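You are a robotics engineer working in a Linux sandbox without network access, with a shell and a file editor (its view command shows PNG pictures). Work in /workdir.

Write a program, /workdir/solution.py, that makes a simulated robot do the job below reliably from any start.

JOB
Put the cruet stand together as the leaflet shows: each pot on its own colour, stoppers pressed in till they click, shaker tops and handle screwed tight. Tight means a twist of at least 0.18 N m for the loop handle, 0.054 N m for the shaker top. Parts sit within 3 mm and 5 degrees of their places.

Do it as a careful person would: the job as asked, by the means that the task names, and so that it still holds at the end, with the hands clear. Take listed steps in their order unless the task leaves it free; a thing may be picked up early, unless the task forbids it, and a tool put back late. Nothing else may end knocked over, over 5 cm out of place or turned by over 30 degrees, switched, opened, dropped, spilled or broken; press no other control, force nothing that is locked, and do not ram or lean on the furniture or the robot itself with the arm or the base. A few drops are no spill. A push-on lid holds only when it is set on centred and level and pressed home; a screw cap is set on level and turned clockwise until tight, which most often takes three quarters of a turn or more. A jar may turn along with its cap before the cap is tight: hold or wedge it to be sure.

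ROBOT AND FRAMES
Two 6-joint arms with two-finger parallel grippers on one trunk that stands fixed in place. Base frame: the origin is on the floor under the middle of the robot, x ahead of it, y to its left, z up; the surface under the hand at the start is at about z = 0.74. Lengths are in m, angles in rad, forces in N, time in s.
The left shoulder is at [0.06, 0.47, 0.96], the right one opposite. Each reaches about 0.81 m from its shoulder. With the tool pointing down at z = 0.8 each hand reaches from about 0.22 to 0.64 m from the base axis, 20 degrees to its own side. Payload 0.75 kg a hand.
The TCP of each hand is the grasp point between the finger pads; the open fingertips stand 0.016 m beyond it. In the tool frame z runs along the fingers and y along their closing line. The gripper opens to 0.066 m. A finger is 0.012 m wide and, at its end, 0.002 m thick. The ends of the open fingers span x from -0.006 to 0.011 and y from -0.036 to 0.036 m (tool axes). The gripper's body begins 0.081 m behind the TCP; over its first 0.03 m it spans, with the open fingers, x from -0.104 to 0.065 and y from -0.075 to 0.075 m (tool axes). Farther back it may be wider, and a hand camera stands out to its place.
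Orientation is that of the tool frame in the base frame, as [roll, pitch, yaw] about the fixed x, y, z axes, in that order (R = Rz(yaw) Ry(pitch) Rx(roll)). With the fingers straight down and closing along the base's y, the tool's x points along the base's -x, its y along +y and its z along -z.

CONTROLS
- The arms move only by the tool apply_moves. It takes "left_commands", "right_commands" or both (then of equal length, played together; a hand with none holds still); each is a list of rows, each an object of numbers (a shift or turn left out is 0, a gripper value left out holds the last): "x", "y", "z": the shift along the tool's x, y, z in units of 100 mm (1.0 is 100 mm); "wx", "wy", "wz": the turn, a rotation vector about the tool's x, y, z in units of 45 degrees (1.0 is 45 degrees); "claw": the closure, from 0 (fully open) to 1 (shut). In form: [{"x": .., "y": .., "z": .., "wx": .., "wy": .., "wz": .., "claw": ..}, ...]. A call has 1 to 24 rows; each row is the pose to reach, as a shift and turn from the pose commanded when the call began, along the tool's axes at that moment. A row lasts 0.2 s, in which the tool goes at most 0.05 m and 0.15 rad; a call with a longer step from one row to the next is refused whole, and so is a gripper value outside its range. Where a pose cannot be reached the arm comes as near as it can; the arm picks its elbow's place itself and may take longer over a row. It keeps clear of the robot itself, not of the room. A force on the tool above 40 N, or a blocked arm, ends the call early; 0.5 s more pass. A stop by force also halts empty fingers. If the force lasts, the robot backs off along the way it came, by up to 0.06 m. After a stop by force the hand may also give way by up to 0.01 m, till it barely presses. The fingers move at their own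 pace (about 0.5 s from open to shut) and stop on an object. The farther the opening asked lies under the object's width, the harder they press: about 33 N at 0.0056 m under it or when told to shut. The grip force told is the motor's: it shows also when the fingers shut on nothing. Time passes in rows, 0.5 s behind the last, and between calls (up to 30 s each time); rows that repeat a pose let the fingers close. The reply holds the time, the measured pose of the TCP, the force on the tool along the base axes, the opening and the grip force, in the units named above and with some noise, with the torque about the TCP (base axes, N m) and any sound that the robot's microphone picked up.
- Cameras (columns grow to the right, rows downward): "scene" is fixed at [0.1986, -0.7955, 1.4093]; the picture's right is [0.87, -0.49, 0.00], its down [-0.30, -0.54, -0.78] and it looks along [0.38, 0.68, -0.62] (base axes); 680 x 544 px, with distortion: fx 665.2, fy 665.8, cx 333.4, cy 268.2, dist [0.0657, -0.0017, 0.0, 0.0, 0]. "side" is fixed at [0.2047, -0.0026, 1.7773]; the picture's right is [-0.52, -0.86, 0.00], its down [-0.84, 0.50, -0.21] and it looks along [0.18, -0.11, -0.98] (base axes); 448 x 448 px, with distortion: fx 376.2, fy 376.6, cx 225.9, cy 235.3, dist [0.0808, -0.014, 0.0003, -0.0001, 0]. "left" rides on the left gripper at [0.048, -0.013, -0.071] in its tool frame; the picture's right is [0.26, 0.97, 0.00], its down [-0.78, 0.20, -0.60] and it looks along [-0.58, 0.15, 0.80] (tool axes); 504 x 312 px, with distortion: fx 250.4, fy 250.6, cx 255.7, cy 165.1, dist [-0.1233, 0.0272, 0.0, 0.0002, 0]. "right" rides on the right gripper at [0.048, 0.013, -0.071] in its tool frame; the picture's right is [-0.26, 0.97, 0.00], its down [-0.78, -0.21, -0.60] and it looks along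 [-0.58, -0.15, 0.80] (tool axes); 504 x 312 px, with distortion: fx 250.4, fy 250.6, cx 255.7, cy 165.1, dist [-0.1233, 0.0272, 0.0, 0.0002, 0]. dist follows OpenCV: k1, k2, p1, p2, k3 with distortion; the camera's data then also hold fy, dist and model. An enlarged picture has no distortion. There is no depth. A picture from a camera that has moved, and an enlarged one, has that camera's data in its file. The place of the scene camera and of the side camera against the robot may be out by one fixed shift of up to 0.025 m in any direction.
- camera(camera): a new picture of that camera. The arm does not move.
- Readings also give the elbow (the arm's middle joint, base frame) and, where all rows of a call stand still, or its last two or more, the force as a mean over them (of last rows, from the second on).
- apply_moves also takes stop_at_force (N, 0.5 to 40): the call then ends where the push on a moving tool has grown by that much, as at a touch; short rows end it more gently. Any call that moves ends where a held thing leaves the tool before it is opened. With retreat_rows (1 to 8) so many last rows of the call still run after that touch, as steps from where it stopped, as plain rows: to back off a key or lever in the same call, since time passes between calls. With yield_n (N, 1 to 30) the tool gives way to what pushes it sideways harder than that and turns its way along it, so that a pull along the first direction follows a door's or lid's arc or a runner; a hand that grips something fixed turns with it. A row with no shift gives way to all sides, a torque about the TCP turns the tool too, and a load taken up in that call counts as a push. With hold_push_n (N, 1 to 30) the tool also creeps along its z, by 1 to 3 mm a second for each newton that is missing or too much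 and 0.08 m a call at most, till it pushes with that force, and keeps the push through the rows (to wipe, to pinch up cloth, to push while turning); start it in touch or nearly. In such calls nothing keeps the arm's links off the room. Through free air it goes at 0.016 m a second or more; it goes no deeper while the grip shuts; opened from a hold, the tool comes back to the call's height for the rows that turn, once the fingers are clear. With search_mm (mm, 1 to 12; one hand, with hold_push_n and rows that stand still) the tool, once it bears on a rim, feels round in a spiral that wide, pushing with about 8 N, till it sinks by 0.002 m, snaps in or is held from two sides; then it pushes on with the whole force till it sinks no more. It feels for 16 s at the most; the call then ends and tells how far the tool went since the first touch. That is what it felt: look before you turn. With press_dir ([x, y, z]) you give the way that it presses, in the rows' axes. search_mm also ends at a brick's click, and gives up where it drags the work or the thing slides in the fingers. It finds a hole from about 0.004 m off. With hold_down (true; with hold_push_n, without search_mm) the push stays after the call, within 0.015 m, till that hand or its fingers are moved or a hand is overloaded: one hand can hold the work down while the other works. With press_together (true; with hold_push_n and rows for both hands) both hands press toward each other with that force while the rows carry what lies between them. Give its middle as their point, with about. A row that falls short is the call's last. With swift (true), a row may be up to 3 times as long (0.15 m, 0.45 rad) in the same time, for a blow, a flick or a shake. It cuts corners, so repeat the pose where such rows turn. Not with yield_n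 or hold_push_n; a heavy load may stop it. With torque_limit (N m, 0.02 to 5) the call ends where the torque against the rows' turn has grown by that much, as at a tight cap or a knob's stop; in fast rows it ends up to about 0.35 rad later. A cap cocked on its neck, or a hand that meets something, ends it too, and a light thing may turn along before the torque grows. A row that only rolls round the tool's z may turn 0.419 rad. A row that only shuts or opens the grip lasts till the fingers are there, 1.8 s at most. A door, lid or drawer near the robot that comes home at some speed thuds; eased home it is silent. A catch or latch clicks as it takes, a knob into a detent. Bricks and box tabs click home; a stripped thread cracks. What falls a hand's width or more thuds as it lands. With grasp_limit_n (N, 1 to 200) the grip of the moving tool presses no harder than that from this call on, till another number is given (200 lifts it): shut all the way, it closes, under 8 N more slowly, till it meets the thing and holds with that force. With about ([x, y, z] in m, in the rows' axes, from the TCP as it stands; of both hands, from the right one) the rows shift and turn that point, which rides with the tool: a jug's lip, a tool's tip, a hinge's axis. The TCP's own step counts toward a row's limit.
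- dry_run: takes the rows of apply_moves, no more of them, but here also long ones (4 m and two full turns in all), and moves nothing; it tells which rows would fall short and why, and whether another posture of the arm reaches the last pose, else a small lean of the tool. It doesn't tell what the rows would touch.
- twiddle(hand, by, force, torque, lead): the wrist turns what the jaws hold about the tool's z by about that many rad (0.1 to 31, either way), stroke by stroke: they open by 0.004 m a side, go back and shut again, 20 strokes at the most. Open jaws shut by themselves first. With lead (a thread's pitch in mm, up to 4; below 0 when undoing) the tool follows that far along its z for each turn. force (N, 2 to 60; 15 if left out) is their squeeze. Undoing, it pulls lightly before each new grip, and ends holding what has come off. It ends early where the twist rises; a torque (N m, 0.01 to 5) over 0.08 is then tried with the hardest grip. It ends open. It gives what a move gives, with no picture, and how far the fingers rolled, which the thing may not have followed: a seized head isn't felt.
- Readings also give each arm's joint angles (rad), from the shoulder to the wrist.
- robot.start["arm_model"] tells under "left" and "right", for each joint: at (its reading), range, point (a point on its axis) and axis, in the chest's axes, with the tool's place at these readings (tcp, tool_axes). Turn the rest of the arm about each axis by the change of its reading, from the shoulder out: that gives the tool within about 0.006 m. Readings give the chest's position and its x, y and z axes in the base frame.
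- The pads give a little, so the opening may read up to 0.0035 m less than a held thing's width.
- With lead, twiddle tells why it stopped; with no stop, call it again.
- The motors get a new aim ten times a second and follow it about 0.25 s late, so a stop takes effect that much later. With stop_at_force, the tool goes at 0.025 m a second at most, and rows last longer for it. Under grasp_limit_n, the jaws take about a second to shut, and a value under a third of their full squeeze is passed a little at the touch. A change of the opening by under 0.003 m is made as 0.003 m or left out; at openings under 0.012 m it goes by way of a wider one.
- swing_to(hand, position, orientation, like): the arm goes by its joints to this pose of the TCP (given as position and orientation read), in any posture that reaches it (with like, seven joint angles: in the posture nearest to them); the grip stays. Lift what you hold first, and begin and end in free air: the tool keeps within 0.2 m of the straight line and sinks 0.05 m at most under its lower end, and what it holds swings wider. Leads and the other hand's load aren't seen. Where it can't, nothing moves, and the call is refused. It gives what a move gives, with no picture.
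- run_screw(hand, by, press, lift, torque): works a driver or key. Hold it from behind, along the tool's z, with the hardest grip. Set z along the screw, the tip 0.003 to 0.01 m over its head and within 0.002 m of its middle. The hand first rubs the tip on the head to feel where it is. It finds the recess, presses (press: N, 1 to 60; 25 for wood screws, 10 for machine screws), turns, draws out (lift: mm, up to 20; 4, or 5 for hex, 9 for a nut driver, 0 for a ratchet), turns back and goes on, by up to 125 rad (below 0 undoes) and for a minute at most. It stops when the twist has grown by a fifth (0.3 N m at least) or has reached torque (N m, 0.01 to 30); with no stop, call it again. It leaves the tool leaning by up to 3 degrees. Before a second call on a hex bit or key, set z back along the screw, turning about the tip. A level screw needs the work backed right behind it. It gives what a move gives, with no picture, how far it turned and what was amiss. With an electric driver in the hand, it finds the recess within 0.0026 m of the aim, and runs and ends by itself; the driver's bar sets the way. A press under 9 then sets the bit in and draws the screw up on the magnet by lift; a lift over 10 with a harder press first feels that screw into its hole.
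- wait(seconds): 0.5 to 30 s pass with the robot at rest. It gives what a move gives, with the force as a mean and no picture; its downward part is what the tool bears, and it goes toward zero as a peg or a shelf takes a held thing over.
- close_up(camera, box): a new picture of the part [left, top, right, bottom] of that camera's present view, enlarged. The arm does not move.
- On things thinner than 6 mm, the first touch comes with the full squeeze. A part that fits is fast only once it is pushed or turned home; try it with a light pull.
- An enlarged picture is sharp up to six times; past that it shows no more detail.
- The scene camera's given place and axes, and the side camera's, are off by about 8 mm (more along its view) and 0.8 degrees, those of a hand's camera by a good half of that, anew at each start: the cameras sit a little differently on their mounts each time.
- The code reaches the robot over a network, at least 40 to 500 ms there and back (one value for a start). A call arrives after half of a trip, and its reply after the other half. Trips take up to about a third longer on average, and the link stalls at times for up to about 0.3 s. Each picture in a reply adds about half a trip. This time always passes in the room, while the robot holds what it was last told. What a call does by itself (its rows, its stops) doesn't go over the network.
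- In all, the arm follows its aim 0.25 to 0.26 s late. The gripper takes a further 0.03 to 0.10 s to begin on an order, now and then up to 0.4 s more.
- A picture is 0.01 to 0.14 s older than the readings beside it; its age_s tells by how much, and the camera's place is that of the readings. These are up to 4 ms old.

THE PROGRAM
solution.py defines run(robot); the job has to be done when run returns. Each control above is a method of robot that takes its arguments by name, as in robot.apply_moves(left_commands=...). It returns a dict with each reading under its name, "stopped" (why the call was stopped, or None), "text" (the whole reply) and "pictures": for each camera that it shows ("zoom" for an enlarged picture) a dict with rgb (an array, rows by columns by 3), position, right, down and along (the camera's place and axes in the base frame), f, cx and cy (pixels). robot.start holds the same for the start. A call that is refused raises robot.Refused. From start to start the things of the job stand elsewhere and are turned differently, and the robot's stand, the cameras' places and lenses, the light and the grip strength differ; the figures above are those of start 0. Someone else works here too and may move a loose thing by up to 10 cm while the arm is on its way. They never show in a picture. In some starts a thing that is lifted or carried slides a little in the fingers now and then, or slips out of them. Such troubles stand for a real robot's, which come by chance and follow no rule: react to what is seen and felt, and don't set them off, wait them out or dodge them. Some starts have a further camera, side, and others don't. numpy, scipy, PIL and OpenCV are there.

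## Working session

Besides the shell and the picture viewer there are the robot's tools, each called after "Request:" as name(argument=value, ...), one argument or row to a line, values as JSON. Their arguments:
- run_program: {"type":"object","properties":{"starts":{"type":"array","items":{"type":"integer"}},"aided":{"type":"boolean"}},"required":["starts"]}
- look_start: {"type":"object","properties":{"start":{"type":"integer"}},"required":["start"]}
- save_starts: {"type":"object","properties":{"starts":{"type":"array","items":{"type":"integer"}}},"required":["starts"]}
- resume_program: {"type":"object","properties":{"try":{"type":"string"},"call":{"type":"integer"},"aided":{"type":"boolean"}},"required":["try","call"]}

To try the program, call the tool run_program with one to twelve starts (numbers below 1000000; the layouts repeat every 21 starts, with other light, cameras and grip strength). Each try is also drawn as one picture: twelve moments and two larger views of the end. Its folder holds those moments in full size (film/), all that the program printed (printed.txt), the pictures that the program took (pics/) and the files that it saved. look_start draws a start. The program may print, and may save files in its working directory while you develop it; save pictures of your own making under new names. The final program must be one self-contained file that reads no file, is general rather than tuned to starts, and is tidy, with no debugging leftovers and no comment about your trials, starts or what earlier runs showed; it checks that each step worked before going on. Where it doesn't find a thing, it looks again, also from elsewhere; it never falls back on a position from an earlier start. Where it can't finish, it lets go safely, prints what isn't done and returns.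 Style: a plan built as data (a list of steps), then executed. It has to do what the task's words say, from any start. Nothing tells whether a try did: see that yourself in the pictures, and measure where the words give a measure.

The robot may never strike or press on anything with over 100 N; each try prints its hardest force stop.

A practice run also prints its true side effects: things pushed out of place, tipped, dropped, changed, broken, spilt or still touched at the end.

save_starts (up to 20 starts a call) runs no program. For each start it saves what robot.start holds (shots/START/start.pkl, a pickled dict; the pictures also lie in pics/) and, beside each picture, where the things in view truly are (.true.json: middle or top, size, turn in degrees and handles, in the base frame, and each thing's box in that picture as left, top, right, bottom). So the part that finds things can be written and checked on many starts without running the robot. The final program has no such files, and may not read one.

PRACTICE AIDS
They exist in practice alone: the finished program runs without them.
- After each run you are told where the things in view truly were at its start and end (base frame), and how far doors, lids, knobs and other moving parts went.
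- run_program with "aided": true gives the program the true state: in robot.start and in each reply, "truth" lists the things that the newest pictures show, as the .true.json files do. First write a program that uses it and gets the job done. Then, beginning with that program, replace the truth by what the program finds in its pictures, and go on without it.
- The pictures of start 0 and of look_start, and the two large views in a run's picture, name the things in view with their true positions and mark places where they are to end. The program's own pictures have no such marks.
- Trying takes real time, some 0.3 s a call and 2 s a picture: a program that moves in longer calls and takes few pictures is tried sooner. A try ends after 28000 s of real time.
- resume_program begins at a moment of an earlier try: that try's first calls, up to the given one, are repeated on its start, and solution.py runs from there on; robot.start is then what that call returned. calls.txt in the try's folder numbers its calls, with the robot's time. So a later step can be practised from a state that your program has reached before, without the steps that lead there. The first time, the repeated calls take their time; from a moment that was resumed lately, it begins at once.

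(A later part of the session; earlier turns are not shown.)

Request:
run_program(
  starts=[43,47,48,49,62,66],
)

```text
start 43: the program ran to its end; ended at 1638 s after 1197 calls; force stops 0; side effects: none; picture: runs/026_start43/film.png
truly, at the start (base frame, m): cruet base middle [0.552, -0.024, 0.777], turned -75.0 degrees; spacer collar middle [0.455, 0.113, 0.755], turned -2.0 degrees; ring gallery middle [0.659, 0.179, 0.75], turned -90.0 degrees; oil cruet middle [0.499, -0.181, 0.794], turned 132.0 degrees; vinegar cruet middle [0.605, -0.198, 0.794], turned 43.0 degrees; sauce cruet middle [0.53, -0.259, 0.794], turned 140.0 degrees; salt shaker middle [0.401, -0.268, 0.77], turned 61.0 degrees; mustard crock middle [0.412, -0.132, 0.766], turned -5.0 degrees; mustard liner middle [0.351, -0.202, 0.765], turned 72.0 degrees; mustard lid middle [0.484, -0.336, 0.753], turned 170.0 degrees; pepper shaker middle [0.637, -0.286, 0.77], turned 17.0 degrees; loop handle middle [0.356, 0.114, 0.75], turned 6.0 degrees; oil stopper middle [0.441, 0.23, 0.75], turned -157.0 degrees; vinegar stopper middle [0.306, 0.086, 0.75], turned -111.0 degrees; sauce stopper middle [0.54, 0.257, 0.75], turned -13.0 degrees; shaker top middle [0.357, -0.121, 0.75], turned 92.0 degrees
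truly, at the end (base frame, m): cruet base middle [0.477, -0.121, 0.777], turned -48.0 degrees; spacer collar middle [0.476, -0.12, 0.767], turned -45.0 degrees; ring gallery middle [0.478, -0.12, 0.792], turned -48.0 degrees; oil cruet middle [0.465, -0.066, 0.806], turned -167.0 degrees; vinegar cruet middle [0.519, -0.083, 0.806], turned 56.0 degrees; sauce cruet middle [0.53, -0.138, 0.806], turned 142.0 degrees; salt shaker middle [0.424, -0.104, 0.782], turned 60.0 degrees; mustard crock middle [0.436, -0.158, 0.778], turned -116.0 degrees; mustard liner middle [0.436, -0.158, 0.787], turned 73.0 degrees; mustard lid middle [0.436, -0.158, 0.819], turned -167.0 degrees; pepper shaker middle [0.488, -0.176, 0.782], turned -4.0 degrees; loop handle middle [0.477, -0.121, 0.874], turned 57.0 degrees; oil stopper middle [0.465, -0.066, 0.867], turned -95.0 degrees; vinegar stopper middle [0.519, -0.083, 0.867], turned 88.0 degrees; sauce stopper middle [0.53, -0.138, 0.867], turned -92.0 degrees; shaker top middle [0.488, -0.176, 0.814], turned -70.0 degrees
DONE calls 1197 clock 1638 real 2513 cpu 129 rss 514

start 47: the program ran to its end; ended at 2001 s after 1364 calls; force stops 0; side effects: cruet pepper top is still touched; picture: runs/026_start47/film.png
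truly, at the start (base frame, m): cruet base middle [0.494, 0.034, 0.777], turned -91.0 degrees; spacer collar middle [0.306, 0.084, 0.755], turned 179.0 degrees; ring gallery middle [0.587, 0.26, 0.75], turned -102.0 degrees; oil cruet middle [0.641, -0.108, 0.794], turned 158.0 degrees; vinegar cruet middle [0.564, -0.142, 0.794], turned -78.0 degrees; sauce cruet middle [0.647, -0.191, 0.794], turned 19.0 degrees; salt shaker middle [0.642, 0.084, 0.77], turned -63.0 degrees; mustard crock middle [0.509, -0.244, 0.766], turned 58.0 degrees; mustard liner middle [0.467, -0.158, 0.765], turned -109.0 degrees; mustard lid middle [0.407, -0.27, 0.753], turned -159.0 degrees; pepper shaker middle [0.408, -0.202, 0.77], turned 170.0 degrees; loop handle middle [0.351, 0.04, 0.748], turned -56.0 degrees; oil stopper middle [0.451, 0.313, 0.75], turned -91.0 degrees; vinegar stopper middle [0.432, 0.248, 0.75], turned -94.0 degrees; sauce stopper middle [0.311, -0.201, 0.75], turned 123.0 degrees; shaker top middle [0.318, -0.284, 0.75], turned 54.0 degrees
truly, at the end (base frame, m): cruet base middle [0.389, -0.044, 0.777], turned -72.0 degrees; spacer collar middle [0.39, -0.043, 0.767], turned -131.0 degrees; ring gallery middle [0.391, -0.043, 0.792], turned -73.0 degrees; oil cruet middle [0.401, 0.011, 0.806], turned 159.0 degrees; vinegar cruet middle [0.443, -0.027, 0.806], turned 16.0 degrees; sauce cruet middle [0.43, -0.082, 0.806], turned 17.0 degrees; salt shaker middle [0.347, -0.006, 0.783], turned 15.0 degrees; mustard crock middle [0.509, -0.244, 0.766], turned 58.0 degrees; mustard liner middle [0.467, -0.158, 0.765], turned -109.0 degrees; mustard lid middle [0.407, -0.27, 0.753], turned -159.0 degrees; pepper shaker middle [0.377, -0.098, 0.782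], turned 140.0 degrees; loop handle middle [0.452, 0.179, 0.748], turned -45.0 degrees; oil stopper middle [0.401, 0.011, 0.867], turned 81.0 degrees; vinegar stopper middle [0.443, -0.027, 0.867], turned 76.0 degrees; sauce stopper middle [0.43, -0.082, 0.867], turned 180.0 degrees; shaker top middle [0.348, -0.007, 0.815], turned 73.0 degrees
While withdrawing: there is no place to put the second top down
LEFT ('fit', 'second top') because there is no place to put the second top down calls 1364 clock 2001 real 2511 cpu 185 rss 492
[402 620] TROUBLE Lost('the gallery is not where it was expected')
[976 1368] TROUBLE Lost('the first top is not where it was expected')
[1036 1480] TROUBLE Lost('the first top is not where it was expected')
[1092 1576] TROUBLE Lost('the first top is not where it was expected')
[1148 1676] TROUBLE Lost('the first top is not where it was expected')
[1202 1756] TROUBLE Lost('the first top is not where it was expected')
[1259 1854] TROUBLE Lost('the first top is not where it was expected')
[1335 1971] TROUBLE Lost('the pepper shaker is not where it was expected')
[1339 1975] TROUBLE Trouble('there is no place to put the second top down')
[1343 1979] TROUBLE Trouble('there is no place to put the second top down')
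[1347 1982] TROUBLE Trouble('there is no place to put the second top down')
[1351 1986] TROUBLE Trouble('there is no place to put the second top down')
[1355 1989] TROUBLE Trouble('there is no place to put the second top down')
[1359 1993] TROUBLE Trouble('there is no place to put the second top down')

start 48: the program ran to its end; ended at 350 s after 202 calls; force stops 0; side effects: none; picture: runs/026_start48/film.png
truly, at the start (base frame, m): cruet base middle [0.54, 0.08, 0.777], turned -90.0 degrees; spacer collar middle [0.658, 0.047, 0.755], turned 9.0 degrees; ring gallery middle [0.637, 0.268, 0.75], turned 93.0 degrees; oil cruet middle [0.611, -0.159, 0.794], turned -176.0 degrees; vinegar cruet middle [0.609, -0.228, 0.794], turned 124.0 degrees; sauce cruet middle [0.603, -0.072, 0.794], turned -95.0 degrees; salt shaker middle [0.311, 0.002, 0.77], turned 71.0 degrees; mustard crock middle [0.43, -0.079, 0.766], turned -131.0 degrees; mustard liner middle [0.516, -0.051, 0.765], turned 43.0 degrees; mustard lid middle [0.497, -0.233, 0.753], turned 95.0 degrees; pepper shaker middle [0.52, -0.162, 0.77], turned 17.0 degrees; loop handle middle [0.44, 0.313, 0.756], turned 107.0 degrees; oil stopper middle [0.333, 0.194, 0.75], turned 130.0 degrees; vinegar stopper middle [0.412, 0.029, 0.75], turned -160.0 degrees; sauce stopper middle [0.319, 0.067, 0.75], turned -147.0 degrees; shaker top middle [0.303, 0.133, 0.75], turned -40.0 degrees
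truly, at the end (base frame, m): cruet base middle [0.432, 0.104, 0.777], turned -80.0 degrees; spacer collar middle [0.658, 0.047, 0.755], turned 9.0 degrees; ring gallery middle [0.637, 0.268, 0.75], turned 93.0 degrees; oil cruet middle [0.611, -0.159, 0.794], turned -176.0 degrees; vinegar cruet middle [0.609, -0.228, 0.794], turned 124.0 degrees; sauce cruet middle [0.603, -0.072, 0.794], turned -95.0 degrees; salt shaker middle [0.311, 0.002, 0.77], turned 71.0 degrees; mustard crock middle [0.43, -0.079, 0.766], turned -131.0 degrees; mustard liner middle [0.516, -0.051, 0.765], turned 43.0 degrees; mustard lid middle [0.497, -0.233, 0.753], turned 95.0 degrees; pepper shaker middle [0.52, -0.162, 0.77], turned 17.0 degrees; loop handle middle [0.44, 0.313, 0.756], turned 107.0 degrees; oil stopper middle [0.333, 0.194, 0.75], turned 130.0 degrees; vinegar stopper middle [0.501, 0.232, 0.75], turned 173.0 degrees; sauce stopper middle [0.319, 0.067, 0.75], turned -147.0 degrees; shaker top middle [0.303, 0.133, 0.75], turned -40.0 degrees
LEFT ('fit', 'collar') because no hand can take the collar and move it as it has to be moved calls 202 clock 350 real 349 cpu 54 rss 478
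[173 314] TROUBLE Trouble('no hand can take the collar and move it as it has to be moved')
[177 319] TROUBLE Trouble('no hand can take the collar and move it as it has to be moved')
[181 324] TROUBLE Trouble('no hand can take the collar and move it as it has to be moved')
[185 328] TROUBLE Trouble('no hand can take the collar and move it as it has to be moved')
[189 332] TROUBLE Trouble('no hand can take the collar and move it as it has to be moved')
[193 336] TROUBLE Trouble('no hand can take the collar and move it as it has to be moved')
[197 340] TROUBLE Trouble('no hand can take the collar and move it as it has to be moved')

start 49: the program ran to its end; ended at 1529 s after 1199 calls; force stops 0; side effects: none; picture: runs/026_start49/film.png
truly, at the start (base frame, m): cruet base middle [0.54, -0.02, 0.777], turned -90.0 degrees; spacer collar middle [0.438, -0.178, 0.755], turned -127.0 degrees; ring gallery middle [0.631, 0.196, 0.75], turned 2.0 degrees; oil cruet middle [0.597, -0.227, 0.794], turned -52.0 degrees; vinegar cruet middle [0.445, -0.268, 0.794], turned 70.0 degrees; sauce cruet middle [0.689, -0.105, 0.794], turned -125.0 degrees; salt shaker middle [0.337, -0.149, 0.77], turned 64.0 degrees; mustard crock middle [0.343, -0.229, 0.766], turned 112.0 degrees; mustard liner middle [0.585, -0.154, 0.765], turned -89.0 degrees; mustard lid middle [0.651, -0.324, 0.753], turned 68.0 degrees; pepper shaker middle [0.352, -0.31, 0.77], turned -172.0 degrees; loop handle middle [0.442, 0.167, 0.753], turned 126.0 degrees; oil stopper middle [0.36, -0.017, 0.75], turned 169.0 degrees; vinegar stopper middle [0.315, 0.0, 0.75], turned -172.0 degrees; sauce stopper middle [0.497, 0.271, 0.75], turned -127.0 degrees; shaker top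 middle [0.314, 0.194, 0.75], turned -37.0 degrees
truly, at the end (base frame, m): cruet base middle [0.434, -0.138, 0.777], turned -132.0 degrees; spacer collar middle [0.434, -0.138, 0.767], turned -70.0 degrees; ring gallery middle [0.436, -0.139, 0.792], turned -133.0 degrees; oil cruet middle [0.488, -0.121, 0.806], turned -43.0 degrees; vinegar cruet middle [0.476, -0.176, 0.806], turned 80.0 degrees; sauce cruet middle [0.423, -0.192, 0.806], turned -37.0 degrees; salt shaker middle [0.447, -0.083, 0.782], turned -110.0 degrees; mustard crock middle [0.393, -0.099, 0.778], turned 144.0 degrees; mustard liner middle [0.393, -0.099, 0.787], turned -178.0 degrees; mustard lid middle [0.394, -0.099, 0.819], turned 68.0 degrees; pepper shaker middle [0.381, -0.155, 0.782], turned 48.0 degrees; loop handle middle [0.434, -0.138, 0.874], turned -9.0 degrees; oil stopper middle [0.488, -0.121, 0.867], turned 133.0 degrees; vinegar stopper middle [0.476, -0.176, 0.867], turned -78.0 degrees; sauce stopper middle [0.423, -0.192, 0.867], turned 162.0 degrees; shaker top middle [0.381, -0.155, 0.814], turned 151.0 degrees
DONE calls 1199 clock 1529 real 2308 cpu 128 rss 518
[498 685] TROUBLE Lost('the salt shaker is not where it was expected')
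[742 966] TROUBLE Trouble('the fingers do not get round the second top')

start 62: the program ran to its end; ended at 1661 s after 1232 calls; force stops 0; side effects: none; picture: runs/026_start62/film.png
truly, at the start (base frame, m): cruet base middle [0.49, 0.03, 0.777], turned -90.0 degrees; spacer collar middle [0.325, -0.052, 0.755], turned -154.0 degrees; ring gallery middle [0.555, 0.231, 0.75], turned -168.0 degrees; oil cruet middle [0.279, 0.021, 0.794], turned 106.0 degrees; vinegar cruet middle [0.672, -0.002, 0.794], turned 108.0 degrees; sauce cruet middle [0.296, -0.171, 0.794], turned -50.0 degrees; salt shaker middle [0.646, 0.089, 0.77], turned -73.0 degrees; mustard crock middle [0.511, -0.188, 0.766], turned 27.0 degrees; mustard liner middle [0.417, -0.209, 0.765], turned -73.0 degrees; mustard lid middle [0.389, -0.106, 0.753], turned 22.0 degrees; pepper shaker middle [0.608, -0.121, 0.77], turned 5.0 degrees; loop handle middle [0.414, 0.189, 0.751], turned -2.0 degrees; oil stopper middle [0.363, 0.106, 0.75], turned -109.0 degrees; vinegar stopper middle [0.281, -0.048, 0.75], turned -177.0 degrees; sauce stopper middle [0.288, 0.229, 0.75], turned 127.0 degrees; shaker top middle [0.348, 0.025, 0.75], turned -4.0 degrees
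truly, at the end (base frame, m): cruet base middle [0.423, -0.089, 0.777], turned -116.0 degrees; spacer collar middle [0.423, -0.088, 0.767], turned -179.0 degrees; ring gallery middle [0.425, -0.089, 0.792], turned -116.0 degrees; oil cruet middle [0.47, -0.057, 0.806], turned 72.0 degrees; vinegar cruet middle [0.474, -0.113, 0.806], turned 64.0 degrees; sauce cruet middle [0.428, -0.145, 0.806], turned -58.0 degrees; salt shaker middle [0.42, -0.033, 0.782], turned -108.0 degrees; mustard crock middle [0.374, -0.064, 0.778], turned 150.0 degrees; mustard liner middle [0.374, -0.065, 0.787], turned -150.0 degrees; mustard lid middle [0.374, -0.064, 0.819], turned -12.0 degrees; pepper shaker middle [0.378, -0.12, 0.782], turned -129.0 degrees; loop handle middle [0.424, -0.088, 0.874], turned 30.0 degrees; oil stopper middle [0.47, -0.057, 0.867], turned 142.0 degrees; vinegar stopper middle [0.474, -0.113, 0.867], turned -107.0 degrees; sauce stopper middle [0.428, -0.145, 0.867], turned 142.0 degrees; shaker top middle [0.42, -0.033, 0.814], turned 103.0 degrees
DONE calls 1232 clock 1661 real 2532 cpu 122 rss 511
[376 549] TROUBLE Trouble('the fingers do not get round the vinegar cruet')

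start 66: the program ran to its end; ended at 518 s after 322 calls; force stops 0; side effects: cruet salt top is still touched; picture: runs/026_start66/film.png
truly, at the start (base frame, m): cruet base middle [0.49, 0.066, 0.777], turned -99.0 degrees; spacer collar middle [0.525, -0.178, 0.755], turned -89.0 degrees; ring gallery middle [0.581, 0.268, 0.75], turned -89.0 degrees; oil cruet middle [0.287, -0.239, 0.794], turned -53.0 degrees; vinegar cruet middle [0.628, -0.183, 0.794], turned -138.0 degrees; sauce cruet middle [0.407, -0.258, 0.794], turned 164.0 degrees; salt shaker middle [0.301, -0.093, 0.77], turned -175.0 degrees; mustard crock middle [0.286, -0.169, 0.766], turned -2.0 degrees; mustard liner middle [0.276, 0.117, 0.765], turned -64.0 degrees; mustard lid middle [0.366, -0.142, 0.753], turned -126.0 degrees; pepper shaker middle [0.605, -0.114, 0.77], turned -15.0 degrees; loop handle middle [0.395, 0.348, 0.748], turned 57.0 degrees; oil stopper middle [0.334, 0.336, 0.75], turned 92.0 degrees; vinegar stopper middle [0.388, 0.293, 0.75], turned 152.0 degrees; sauce stopper middle [0.439, -0.11, 0.75], turned -152.0 degrees; shaker top middle [0.287, 0.049, 0.75], turned -76.0 degrees
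truly, at the end (base frame, m): cruet base middle [0.414, -0.012, 0.777], turned -124.0 degrees; spacer collar middle [0.525, -0.178, 0.755], turned -89.0 degrees; ring gallery middle [0.581, 0.268, 0.75], turned -89.0 degrees; oil cruet middle [0.287, -0.239, 0.794], turned -53.0 degrees; vinegar cruet middle [0.628, -0.183, 0.794], turned -138.0 degrees; sauce cruet middle [0.407, -0.258, 0.794], turned 164.0 degrees; salt shaker middle [0.359, -0.206, 0.77], turned 115.0 degrees; mustard crock middle [0.286, -0.169, 0.766], turned -2.0 degrees; mustard liner middle [0.276, 0.117, 0.765], turned -64.0 degrees; mustard lid middle [0.347, -0.159, 0.753], turned -86.0 degrees; pepper shaker middle [0.605, -0.114, 0.77], turned -15.0 degrees; loop handle middle [0.395, 0.348, 0.748], turned 57.0 degrees; oil stopper middle [0.334, 0.336, 0.75], turned 92.0 degrees; vinegar stopper middle [0.388, 0.293, 0.75], turned 152.0 degrees; sauce stopper middle [0.528, -0.118, 0.75], turned 24.0 degrees; shaker top middle [0.307, 0.537, 1.07], turned -1.0 degrees
While withdrawing: there is no place to put the first top down
LEFT ('station', 'base') because there is no place to put the first top down calls 322 clock 518 real 486 cpu 59 rss 515
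[98 145] TROUBLE Trouble('there is no free way for the right arm')
[209 342] TROUBLE Lost('the sauce stopper is not where it was expected')
[309 502] TROUBLE Trouble('the first top cannot be set down the way it is held')
[311 504] TROUBLE Trouble('there is no place to put the first top down')
[313 505] TROUBLE Trouble('there is no place to put the first top down')
[315 507] TROUBLE Trouble('there is no place to put the first top down')
[317 509] TROUBLE Trouble('there is no place to put the first top down')
[319 511] TROUBLE Trouble('there is no place to put the first top down')
```

```bash
cd /workdir; sed -n '/== fit first top/,$p' runs/026_start47/log.txt | cut -c1-190 | grep -v "push \|press \|review\|stroke gap" | head -120
```

```text
[745 1086] == fit first top
[745 1086] plan first top direct 0.5 pick 0.1 put 0.2
[749 1091]     far 0.61 after 0.61
[749 1091] measure first top sup 0.61 share 1.00 P [-0.22  0.69  0.78] [-0.02 -0.01  0.  ]
[755 1098] take first top right miss [1.17 0.21 1.04] gap 35.0 of 52 at [ 0.15 -0.31  7.64] tilt 20 q [ 37.  32. 112.  -1.  57.  -2.] [2.  0.4 4.2]
[759 1106] in_hand first top sup 0.72 share 0.91 [-0.87 -0.22  1.95] [ 0.07 -0.07 -0.36]
[761 1108]     far 0.47 after 0.47
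[761 1108] measure salt shaker sup 0.47 share 0.39  [ 1.52 -1.29 -0.01] [-0.07  0.43  0.01]
[764 1111] probe [0. 0. 0.] from [ 0.26 -0.92  4.43]
[766 1113]   at [ 0.84 -0.13  1.23] [1.1 0.9 6.7]
[772 1119] probe [2.2 0.  0. ] from [ 2.11 -0.22  1.66]
[774 1121]   at [2.49 0.8  0.66] [-0.6 -0.7  6.3]
[780 1126] probe [-1.1   1.91  0.  ] from [-0.84  2.63  2.01]
[782 1128]   at [-1.12  2.47 -0.08] [0.  0.1 5.4]
[788 1134] probe [-1.1  -1.91  0.  ] from [-1.33 -1.35  1.74]
[790 1136]   at [-0.65 -0.57  0.25] [-0.4  1.8  6.9]
[795 1140] in_hand first top sup 0.70 share 0.94 [-0.46 -0.1   0.19] [ 2.63 -3.3   0.32]
[795 1140]     slid sup 0.75 share 0.94 [-0.99 -0.15  0.81] [ 4.14 -5.13 -0.16]
[797 1142] measure salt shaker sup 0.75 share 0.31  [ 0.37  0.79 -0.05] [0.71 0.76 0.14]
[803 1149] probe [0. 0. 0.] from [-0.69  0.58  3.23]
[805 1151]   at [-0.36  1.06  0.23] [0.6 0.8 6.9]
[812 1157] probe [1.1  1.91 0.  ] from [0.68 2.06 0.54]
[814 1159]   at [1.23 2.71 0.34] [-0.4 -0.8  3.6]
[821 1165] probe [-2.2  0.   0. ] from [-2.34 -0.05  2.53]
[823 1167]   at [-2.24  2.09  0.14] [0.4 0.6 5.9]
[829 1173] probe [ 1.1  -1.91  0.  ] from [ 0.76 -1.34  4.42]
[831 1175]   at [ 1.11 -0.83  0.44] [0.9 1.1 8.3]
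[836 1179] in_hand first top sup 0.69 share 0.93 [-0.74 -0.14  0.49] [ 2.88 -3.38 -0.01]
[836 1179]     slid sup 0.72 share 0.94 [-1.   -0.14  0.76] [ 3.47 -4.29 -0.01]
[838 1182]     far 0.00 after 0.00
[838 1182] measure salt shaker sup 0.00 share 0.00  [0. 0. 0.] [0. 0. 0.]
[842 1186] probe [0. 0. 0.] from [ 0.39 -0.09  4.98]
[844 1188]   at [0.87 1.61 0.7 ] [-0.1  1.7  6.6]
[850 1194] probe [3.5 0.  0. ] from [ 4.32 -0.54  1.4 ]
[852 1196]   at [ 5.09  0.13 -0.07] [1.  1.1 8. ]
[860 1203] probe [-1.75  3.03  0.  ] from [-1.54  3.25  2.48]
[862 1205]   at [-0.81  2.98 -0.96] [0.7 1.3 6.1]
[863 1206]   down [-0.6   3.17  1.91] [-0.6 -0.2  6.5]
[869 1211]     far 0.38 after 0.38
[869 1211] measure first top sup 0.38 share 1.00  [0.5  1.06 2.07] [ 2.03  0.78 -0.06]
[877 1241] inspect first top 0.37  [2.21 1.54 0.26] [-0.28  0.39 -2.94]
[877 1241] sits first top [2.21 1.54 0.26] 0.5
[877 1241] == screw first top
[877 1241] sweep right [ 58.26  48.1   59.5    0.    72.4  -11.74] 88.25708667973686
[898 1271]    idle 0.03 [-0.   -0.01  0.05 -0.01 -0.01  0.04  0.01] [-3.13 -1.79 -7.35] [-1.   1.3  8.5] gap 34.7
[912 1288]    idle 0.03 [ 0.03 -0.    0.03  0.04 -0.   -0.    0.07] [-3.02 -0.93 -4.58] [-1.6 -0.9 12. ] gap 34.3
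[928 1307]    idle 0.03 [0.02 0.02 0.02 0.02 0.01 0.02 0.05] [-3.4  -2.25 -3.75] [ 0.3  0.4 11.4] gap 34.3
[942 1324]    idle 0.03 [ 0.04  0.01  0.03  0.01  0.03 -0.01 -0.  ] [-2.98 -0.39 -5.08] [-1.5 -1.5 13. ] gap 34.3
[956 1341]    idle 0.03 [-0.01  0.01  0.01 -0.03 -0.    0.01  0.06] [-2.31 -1.59 -2.47] [-2.1 -1.2 16.6] gap 34.3
[967 1354]    idle 0.03 [0.01 0.04 0.1  0.18 0.22] [-5.14  0.18 -1.57] [-0.9 -0.1 11.9] gap 34.3
[976 1368] inspect first top 0.16  [-0.62  0.43 -0.22] [0.48 0.04 0.46]
[976 1368] TROUBLE Lost('the first top is not where it was expected')
[991 1394] base 0.11 0.07 0.06 0.05 0.05 0.05 0.04 0.03
[991 1394] find_base 0.5351296262918757 [ 0.39 -0.04  0.74] 18.221687087575273
[999 1418] inspect first top 0.17  [-0.62 -1.68 -0.14] [0.06 0.36 0.23]
[999 1418] sweep right [ 58.04  48.4   58.93   0.    72.67 -11.96] 93.04244299286916
[1024 1454]    idle 0.04 [0.01 0.12 0.12 0.06 0.32 0.1  0.3 ] [-0.44 -2.76 -2.21] [-2.2 -1.9 10.2] gap 35.0
[1036 1480] inspect first top 0.17  [-0.43 -1.39 -0.22] [-0.35 -0.12 -0.11]
[1036 1480] TROUBLE Lost('the first top is not where it was expected')
[1051 1505] base 0.1 0.07 0.05 0.05 0.05 0.05 0.05 0.04
[1051 1505] find_base 0.545605196838187 [ 0.39 -0.04  0.74] 18.248685673619605
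[1058 1522] inspect first top 0.22  [-1.42 -0.62 -0.6 ] [-0.27  1.7  -1.87]
[1058 1522] sweep right [ 58.06  48.39  58.95   0.    72.66 -11.94] 93.06140373406156
[1082 1557]    idle 0.04 [0.01 0.17 0.11 0.13 0.02 0.22 0.37] [-3.4  -3.25 -7.53] [-1.7 -0.2 11.6] gap 35.0
[1092 1576] inspect first top 0.21  [-2.26  0.43  5.9 ] [-0.36 -0.64 -3.16]
[1092 1576] TROUBLE Lost('the first top is not where it was expected')
[1108 1606] base 0.1 0.07 0.07 0.07 0.06 0.05 0.05 0.05
[1108 1606] find_base 0.5535920595571844 [ 0.39 -0.04  0.74] 17.45383122042938
[1116 1630] inspect first top 0.15  [-1.54 -0.68  0.53] [0.36 0.28 0.89]
[1116 1630] sweep right [ 57.97  48.55  58.64   0.    72.81 -12.03] 92.96944577360952
[1139 1663]    idle 0.03 [0.17 0.22 0.22 0.15 0.28 0.22 0.27] [-4.44 -1.47 -3.15] [-4.3 -1.5 18.6] gap 34.7
[1148 1676] inspect first top 0.24  [-0.76 -2.56  0.53] [-0.8  -0.05  0.31]
[1148 1676] TROUBLE Lost('the first top is not where it was expected')
[1163 1699] base 0.11 0.08 0.06 0.05 0.05 0.05 0.04 0.04
[1163 1699] find_base 0.5163428733228081 [ 0.39 -0.04  0.74] 17.167474115705392
[1170 1716] inspect first top 0.15  [-0.42 -1.1   0.27] [-0.31  0.05  0.11]
[1170 1716] sweep right [ 57.98  48.65  58.44   0.    72.91 -12.02] 92.98358764415833
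[1193 1744]    idle 0.06 [0.14 0.09 0.18 0.11 0.1  0.18 0.19] [-2.74 -3.06 -0.89] [-4.  -2.9 12.1] gap 34.3
[1202 1756] inspect first top 0.22  [-0.91 -0.22  4.35] [0.46 0.37 0.67]
[1202 1756] TROUBLE Lost('the first top is not where it was expected')
[1218 1786] base 0.1 0.07 0.05 0.05 0.04 0.04 0.04 0.04
[1218 1786] find_base 0.5109155424807864 [ 0.39 -0.04  0.74] 18.944132438601827
[1226 1807] inspect first top 0.26  [-1.   -0.86  0.06] [-0.29  0.04  1.95]
[1226 1807] sweep right [ 58.11  48.49  58.76   0.    72.75 -11.89] 88.10770542768653
[1250 1842]    idle 0.06 [0.09 0.1  0.12 0.2  0.12 0.27 0.17] [-4.51 -0.9  -2.26] [-1.1  2.6 11.6] gap 34.3
[1259 1854] inspect first top 0.22  [-0.86 -0.85  5.4 ] [ 1.23 -0.14 -1.35]
[1259 1854] TROUBLE Lost('the first top is not where it was expected')
[1274 1877] base 0.09 0.06 0.05 0.04 0.04 0.04 0.04 0.04
[1274 1877] find_base 0.49419647580800136 [ 0.39 -0.04  0.74] 20.02308714218492
[1281 1894] inspect first top 0.29 P [-3.29  1.03  0.14] [-1.02  1.48  0.15]
[1281 1894] sweep right [ 58.08  47.77  60.14   0.    72.09 -11.92] 88.0804371165148
[1305 1922]    idle 0.06 [0.17 0.2  0.11 0.11 0.13 0.15 0.13] [-4.49 -0.28 -1.85] [-3.9 -1.  13.1] gap 34.3
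[1316 1943] inspect first top 0.44  [-2.56  0.65  0.18] [ 1.67 -1.52  9.57]
[1316 1943] == fit second top
[1316 1943] plan second top direct 0.3 pick 0.1 put 0.2
[1322 1958]     far 0.69 after 0.69
[1322 1958] measure second top sup 0.69 share 1.00  [0.13 0.18 1.16] [-0.07  0.14 -0.23]
[1329 1965] take second top right miss [-0.56  0.2   0.08] gap 35.0 of 52 at [1.07 0.21 8.24] tilt 0 q [ 51.  33. 105.   0.  42.  -8.] [-1.3 -1.   2.4]
[1333 1969] in_hand second top sup 0.68 share 0.91 [0.17 0.28 2.28] [-0.1  -0.09  0.19]
[1333 1969]     slid sup 0.68 share 0.91 [0.13 0.24 2.29] [-0.49 -0.07  0.24]
[1335 1971]     far 0.42 after 0.42
[1335 1971] measure pepper shaker sup 0.42 share 0.63  [-5.51  0.78  0.01] [ 0.26 -0.15 -0.  ]
[1335 1971] TROUBLE Lost('the pepper shaker is not where it was expected')
[1339 1975] TROUBLE Trouble('there is no place to put the second top down')
[1343 1979] TROUBLE Trouble('there is no place to put the second top down')
[1347 1982] TROUBLE Trouble('there is no place to put the second top down')
[1351 1986] TROUBLE Trouble('there is no place to put the second top down')
[1355 1989] TROUBLE Trouble('there is no place to put the second top down')
[1359 1993] TROUBLE Trouble('there is no place to put the second top down')
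```

```bash
cd /workdir && cut -c1-200 runs/026_start66/log.txt | grep -v "push \|press \|  found" | head -90; grep -v "  found" runs/026_start48/log.txt | cut -c1-330 | head -24
```

```text
[58 64] base 0.38 0.34 0.27 0.11 0.1 0.1 0.1 0.09
[62 73] base 0.31 0.05 0.05 0.04 0.04 0.04 0.04 0.03
[86 125] base 0.45 0.07 0.07 0.07 0.07 0.06 0.06 0.05
[98 145] TROUBLE Trouble('there is no free way for the right arm')
[160 214] base 0.38 0.33 0.26 0.11 0.11 0.1 0.1 0.09
[163 222] base 0.24 0.06 0.05 0.05 0.04 0.04 0.04 0.03
[187 272] base 0.39 0.07 0.07 0.07 0.07 0.07 0.06 0.06
[205 305] calibrate [0.82 0.8  0.78 0.78 0.81 0.78 0.7  0.79 0.67 0.76 0.72 0.68] [2.8  7.12 4.01 1.25 3.39 7.45 2.58 0.83 1.96 1.21 1.72 2.87] [0.49 0.07 0.74] [ 0.75 -0.13 -0.54 -2.59 -0.2   1.73 -4
[205 305] search 0 missing [] doubtful []
[205 305] == station base
[205 305] berth [0.49 0.07 0.74] [ 0.38 -0.04  0.74] cost 4.2 ['sauce stopper', 'salt shaker', 'lid']
[205 305] plan sauce stopper direct inf pick 0.1 put 0.0
[205 305]   staged 6.6 [ 0.53 -0.11  0.75]
[209 342]     far 0.08 after 0.08
[209 342] measure sauce stopper sup 0.08 share 1.00  [-0.22 -0.08 -0.03] [-0.55 -0.   -0.02]
[209 342] TROUBLE Lost('the sauce stopper is not where it was expected')
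[213 347] search 0 missing ['sauce stopper'] doubtful []
[224 364] search 1 missing [] doubtful []
[224 364] berth [0.49 0.07 0.74] [ 0.38 -0.04  0.74] cost 3.1 ['salt shaker', 'lid']
[224 364] plan salt shaker direct inf pick 0.1 put 0.0
[224 364]   staged 3.7 [ 0.36 -0.21  0.74]
[229 379] measure salt shaker sup 0.80 share 1.00  [-0.15 -0.43 -0.17] [-0.27 -0.19  0.07]
[231 381] review lid 0.77/1.0
[235 386] take salt shaker right miss [-0.33  0.27  0.91] gap 35.0 of 52 at [0.87 0.38 7.1 ] tilt 0 q [58. 33. 95. -0. 52. -4.] [0.6 0.1 6.7]
[239 393] in_hand salt shaker sup 0.78 share 0.89 [-0.06  0.71  0.31] [-0.41 -0.42  0.5 ]
[247 402] measure salt shaker sup 0.84 share 1.00  [0.54 1.14 0.4 ] [-0.01 -0.23  5.07]
[247 402] plan lid direct inf pick 0.1 put 0.0
[247 402]   staged 3.9 [ 0.35 -0.16  0.74]
[251 409] measure lid sup 0.87 share 1.00  [-0.62 -0.25  0.08] [-0.   -0.15  0.08]
[253 410] review second top 0.60/0.8
[258 416] take lid right miss [-0.17 -0.84  0.79] gap 12.5 of 30 at [2.06 1.13 8.22] tilt 0 q [ 47.  37.  95.  -0.  49. -12.] [-0.9 -1.9  2.3]
[262 421] in_hand lid sup 0.88 share 0.55 [0.18 0.12 0.07] [-0.33  0.31 -0.02]
[270 430] measure lid sup 0.89 share 1.00  [ 0.95 -0.09  0.36] [-0.53  0.07  0.14]
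[270 430] drag cost 0.3
[275 442] measure base sup 0.75 share 0.61  [0.18 0.72 0.48] [-0.01 -0.14  0.18]
[277 444] review
[281 448] take base left miss [ 0.36 -0.23  1.58] gap 7.5 of 24 at [ 1.63 -0.17  7.47] tilt 20 q [ -37.   52.   62.  -19.   54. -118.] [-1.8  3.   3.9]
[282 453]   drag [-41.18 -33.49   5.46] [ 2.6 12.6  0.1] 7.7
[298 485] base 0.34 0.24 0.07 0.07 0.07 0.07 0.07 0.06
[298 485] find_base 0.6378928927667953 [ 0.42 -0.01  0.74] -34.00655625108129
[298 485] berth [ 0.42 -0.01  0.74] [ 0.37 -0.03  0.74] cost 1.5 ['first top']
[298 485] plan first top direct inf pick 0.1 put 0.0
[298 485]   staged 3.8 [0.44 0.21 0.74]
[302 494] measure first top sup 0.72 share 1.00  [0.12 1.02 0.17] [0.16 0.09 0.22]
[304 496] review
[308 500] take first top left miss [0.   0.34 1.27] gap 35.0 of 52 at [0.71 0.24 7.13] tilt 0 q [-62.  42.  85.   1.  52.  -2.] [-0.4  0.3  4.1]
[309 502] TROUBLE Trouble('the first top cannot be set down the way it is held')
[311 504] TROUBLE Trouble('there is no place to put the first top down')
[313 505] TROUBLE Trouble('there is no place to put the first top down')
[315 507] TROUBLE Trouble('there is no place to put the first top down')
[317 509] TROUBLE Trouble('there is no place to put the first top down')
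[319 511] TROUBLE Trouble('there is no place to put the first top down')
[58 66] base 0.3 0.29 0.2 0.09 0.08 0.07 0.07 0.07
[62 76] base 0.21 0.04 0.04 0.03 0.03 0.03 0.03 0.03
[86 124] base 0.32 0.05 0.04 0.04 0.04 0.04 0.03 0.03
[105 162] calibrate [0.72 0.72 0.72 0.76 0.73 0.71 0.62 0.7  0.67 0.64 0.66 0.66] [9.16 2.76 5.49 6.85 1.67 1.   1.57 1.51 0.7  0.98 0.7  0.78] [0.54 0.08 0.74] [  0.78   0.15  -0.11  -2.28  -3.66   0.44 -12.84   1.96   0.13  -3.03   1.57  -6.69   0.18  -0.26  -0.16] [  0.54   0.21   0.21  -1.85  -0.91  -3.55  -1.35   0.92   2. 
[105 162] search 0 missing [] doubtful [('collar', np.float64(0.38), True)]
[114 214] search 1 missing [] doubtful [('collar', np.float64(0.33), True)]
[121 231] search 2 missing [] doubtful [('collar', np.float64(0.33), False)]
[121 231] == station base
[121 231] berth [0.54 0.08 0.74] [0.43 0.1  0.74] cost 3.0 ['vinegar stopper']
[121 231] plan vinegar stopper direct inf pick 0.2 put 0.0
[121 231]   staged 6.4 [0.5  0.22 0.75]
[126 247] measure vinegar stopper sup 0.76 share 1.00  [-0.59  1.25 -0.55] [-0.12 -0.31  0.03]
[128 248] review salt shaker 0.94/0.6 liner 0.83/0.8
[135 256] take vinegar stopper left miss [-0.22  1.46  0.03] gap 18.1 of 36 at [2.38 0.81 8.7 ] tilt 80 q [-50.  50.  71.  -3.  48.  15.] [-1.8  3.8  1.1]
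[139 262] in_hand vinegar stopper sup 0.82 share 0.63 [ 0.11 -0.01 -0.98] [-0.12 -0.38  0.14]
[147 271] measure vinegar stopper sup 0.81 share 1.00  [ 0.42 -1.14 -2.34] [ 0.19  0.07 -0.23]
[147 271] drag cost 0.4
[151 278] measure base sup 0.73 share 0.67  [ 0.1   0.55 -0.24] [-0.17  0.05 -0.07]
[153 280] review liner 0.79/1.0
[156 284] take base left miss [ 0.57 -0.19 -0.59] gap 7.5 of 24 at [1.03 0.12 9.56] tilt 30 q [-44.  53.  65.  26.  40. 130.] [-7.6  6.8  2.6]
[157 288]   drag [-11.01 -11.42   3.99] [ 8.1 -2.  -8.2] 7.6
[158 289]   drag [-6.37 -9.53  3.74] [ 1.5  7.6 -0.3] 7.6
[159 290]   drag [-0.33 -2.01  3.77] [0.6 9.7 1.7] 7.7
[173 314] base 0.42 0.28 0.08 0.06 0.06 0.05 0.05 0.05
```

```bash
cd /workdir && wc -l src/*.py
```

```text
   146 src/a_math.py
   185 src/b_arm.py
   180 src/c_shape.py
   365 src/d_view.py
   134 src/e_plan.py
   133 src/f_bench.py
   291 src/f_scout.py
   394 src/g_hands.py
   349 src/h_job.py
  2177 total
```

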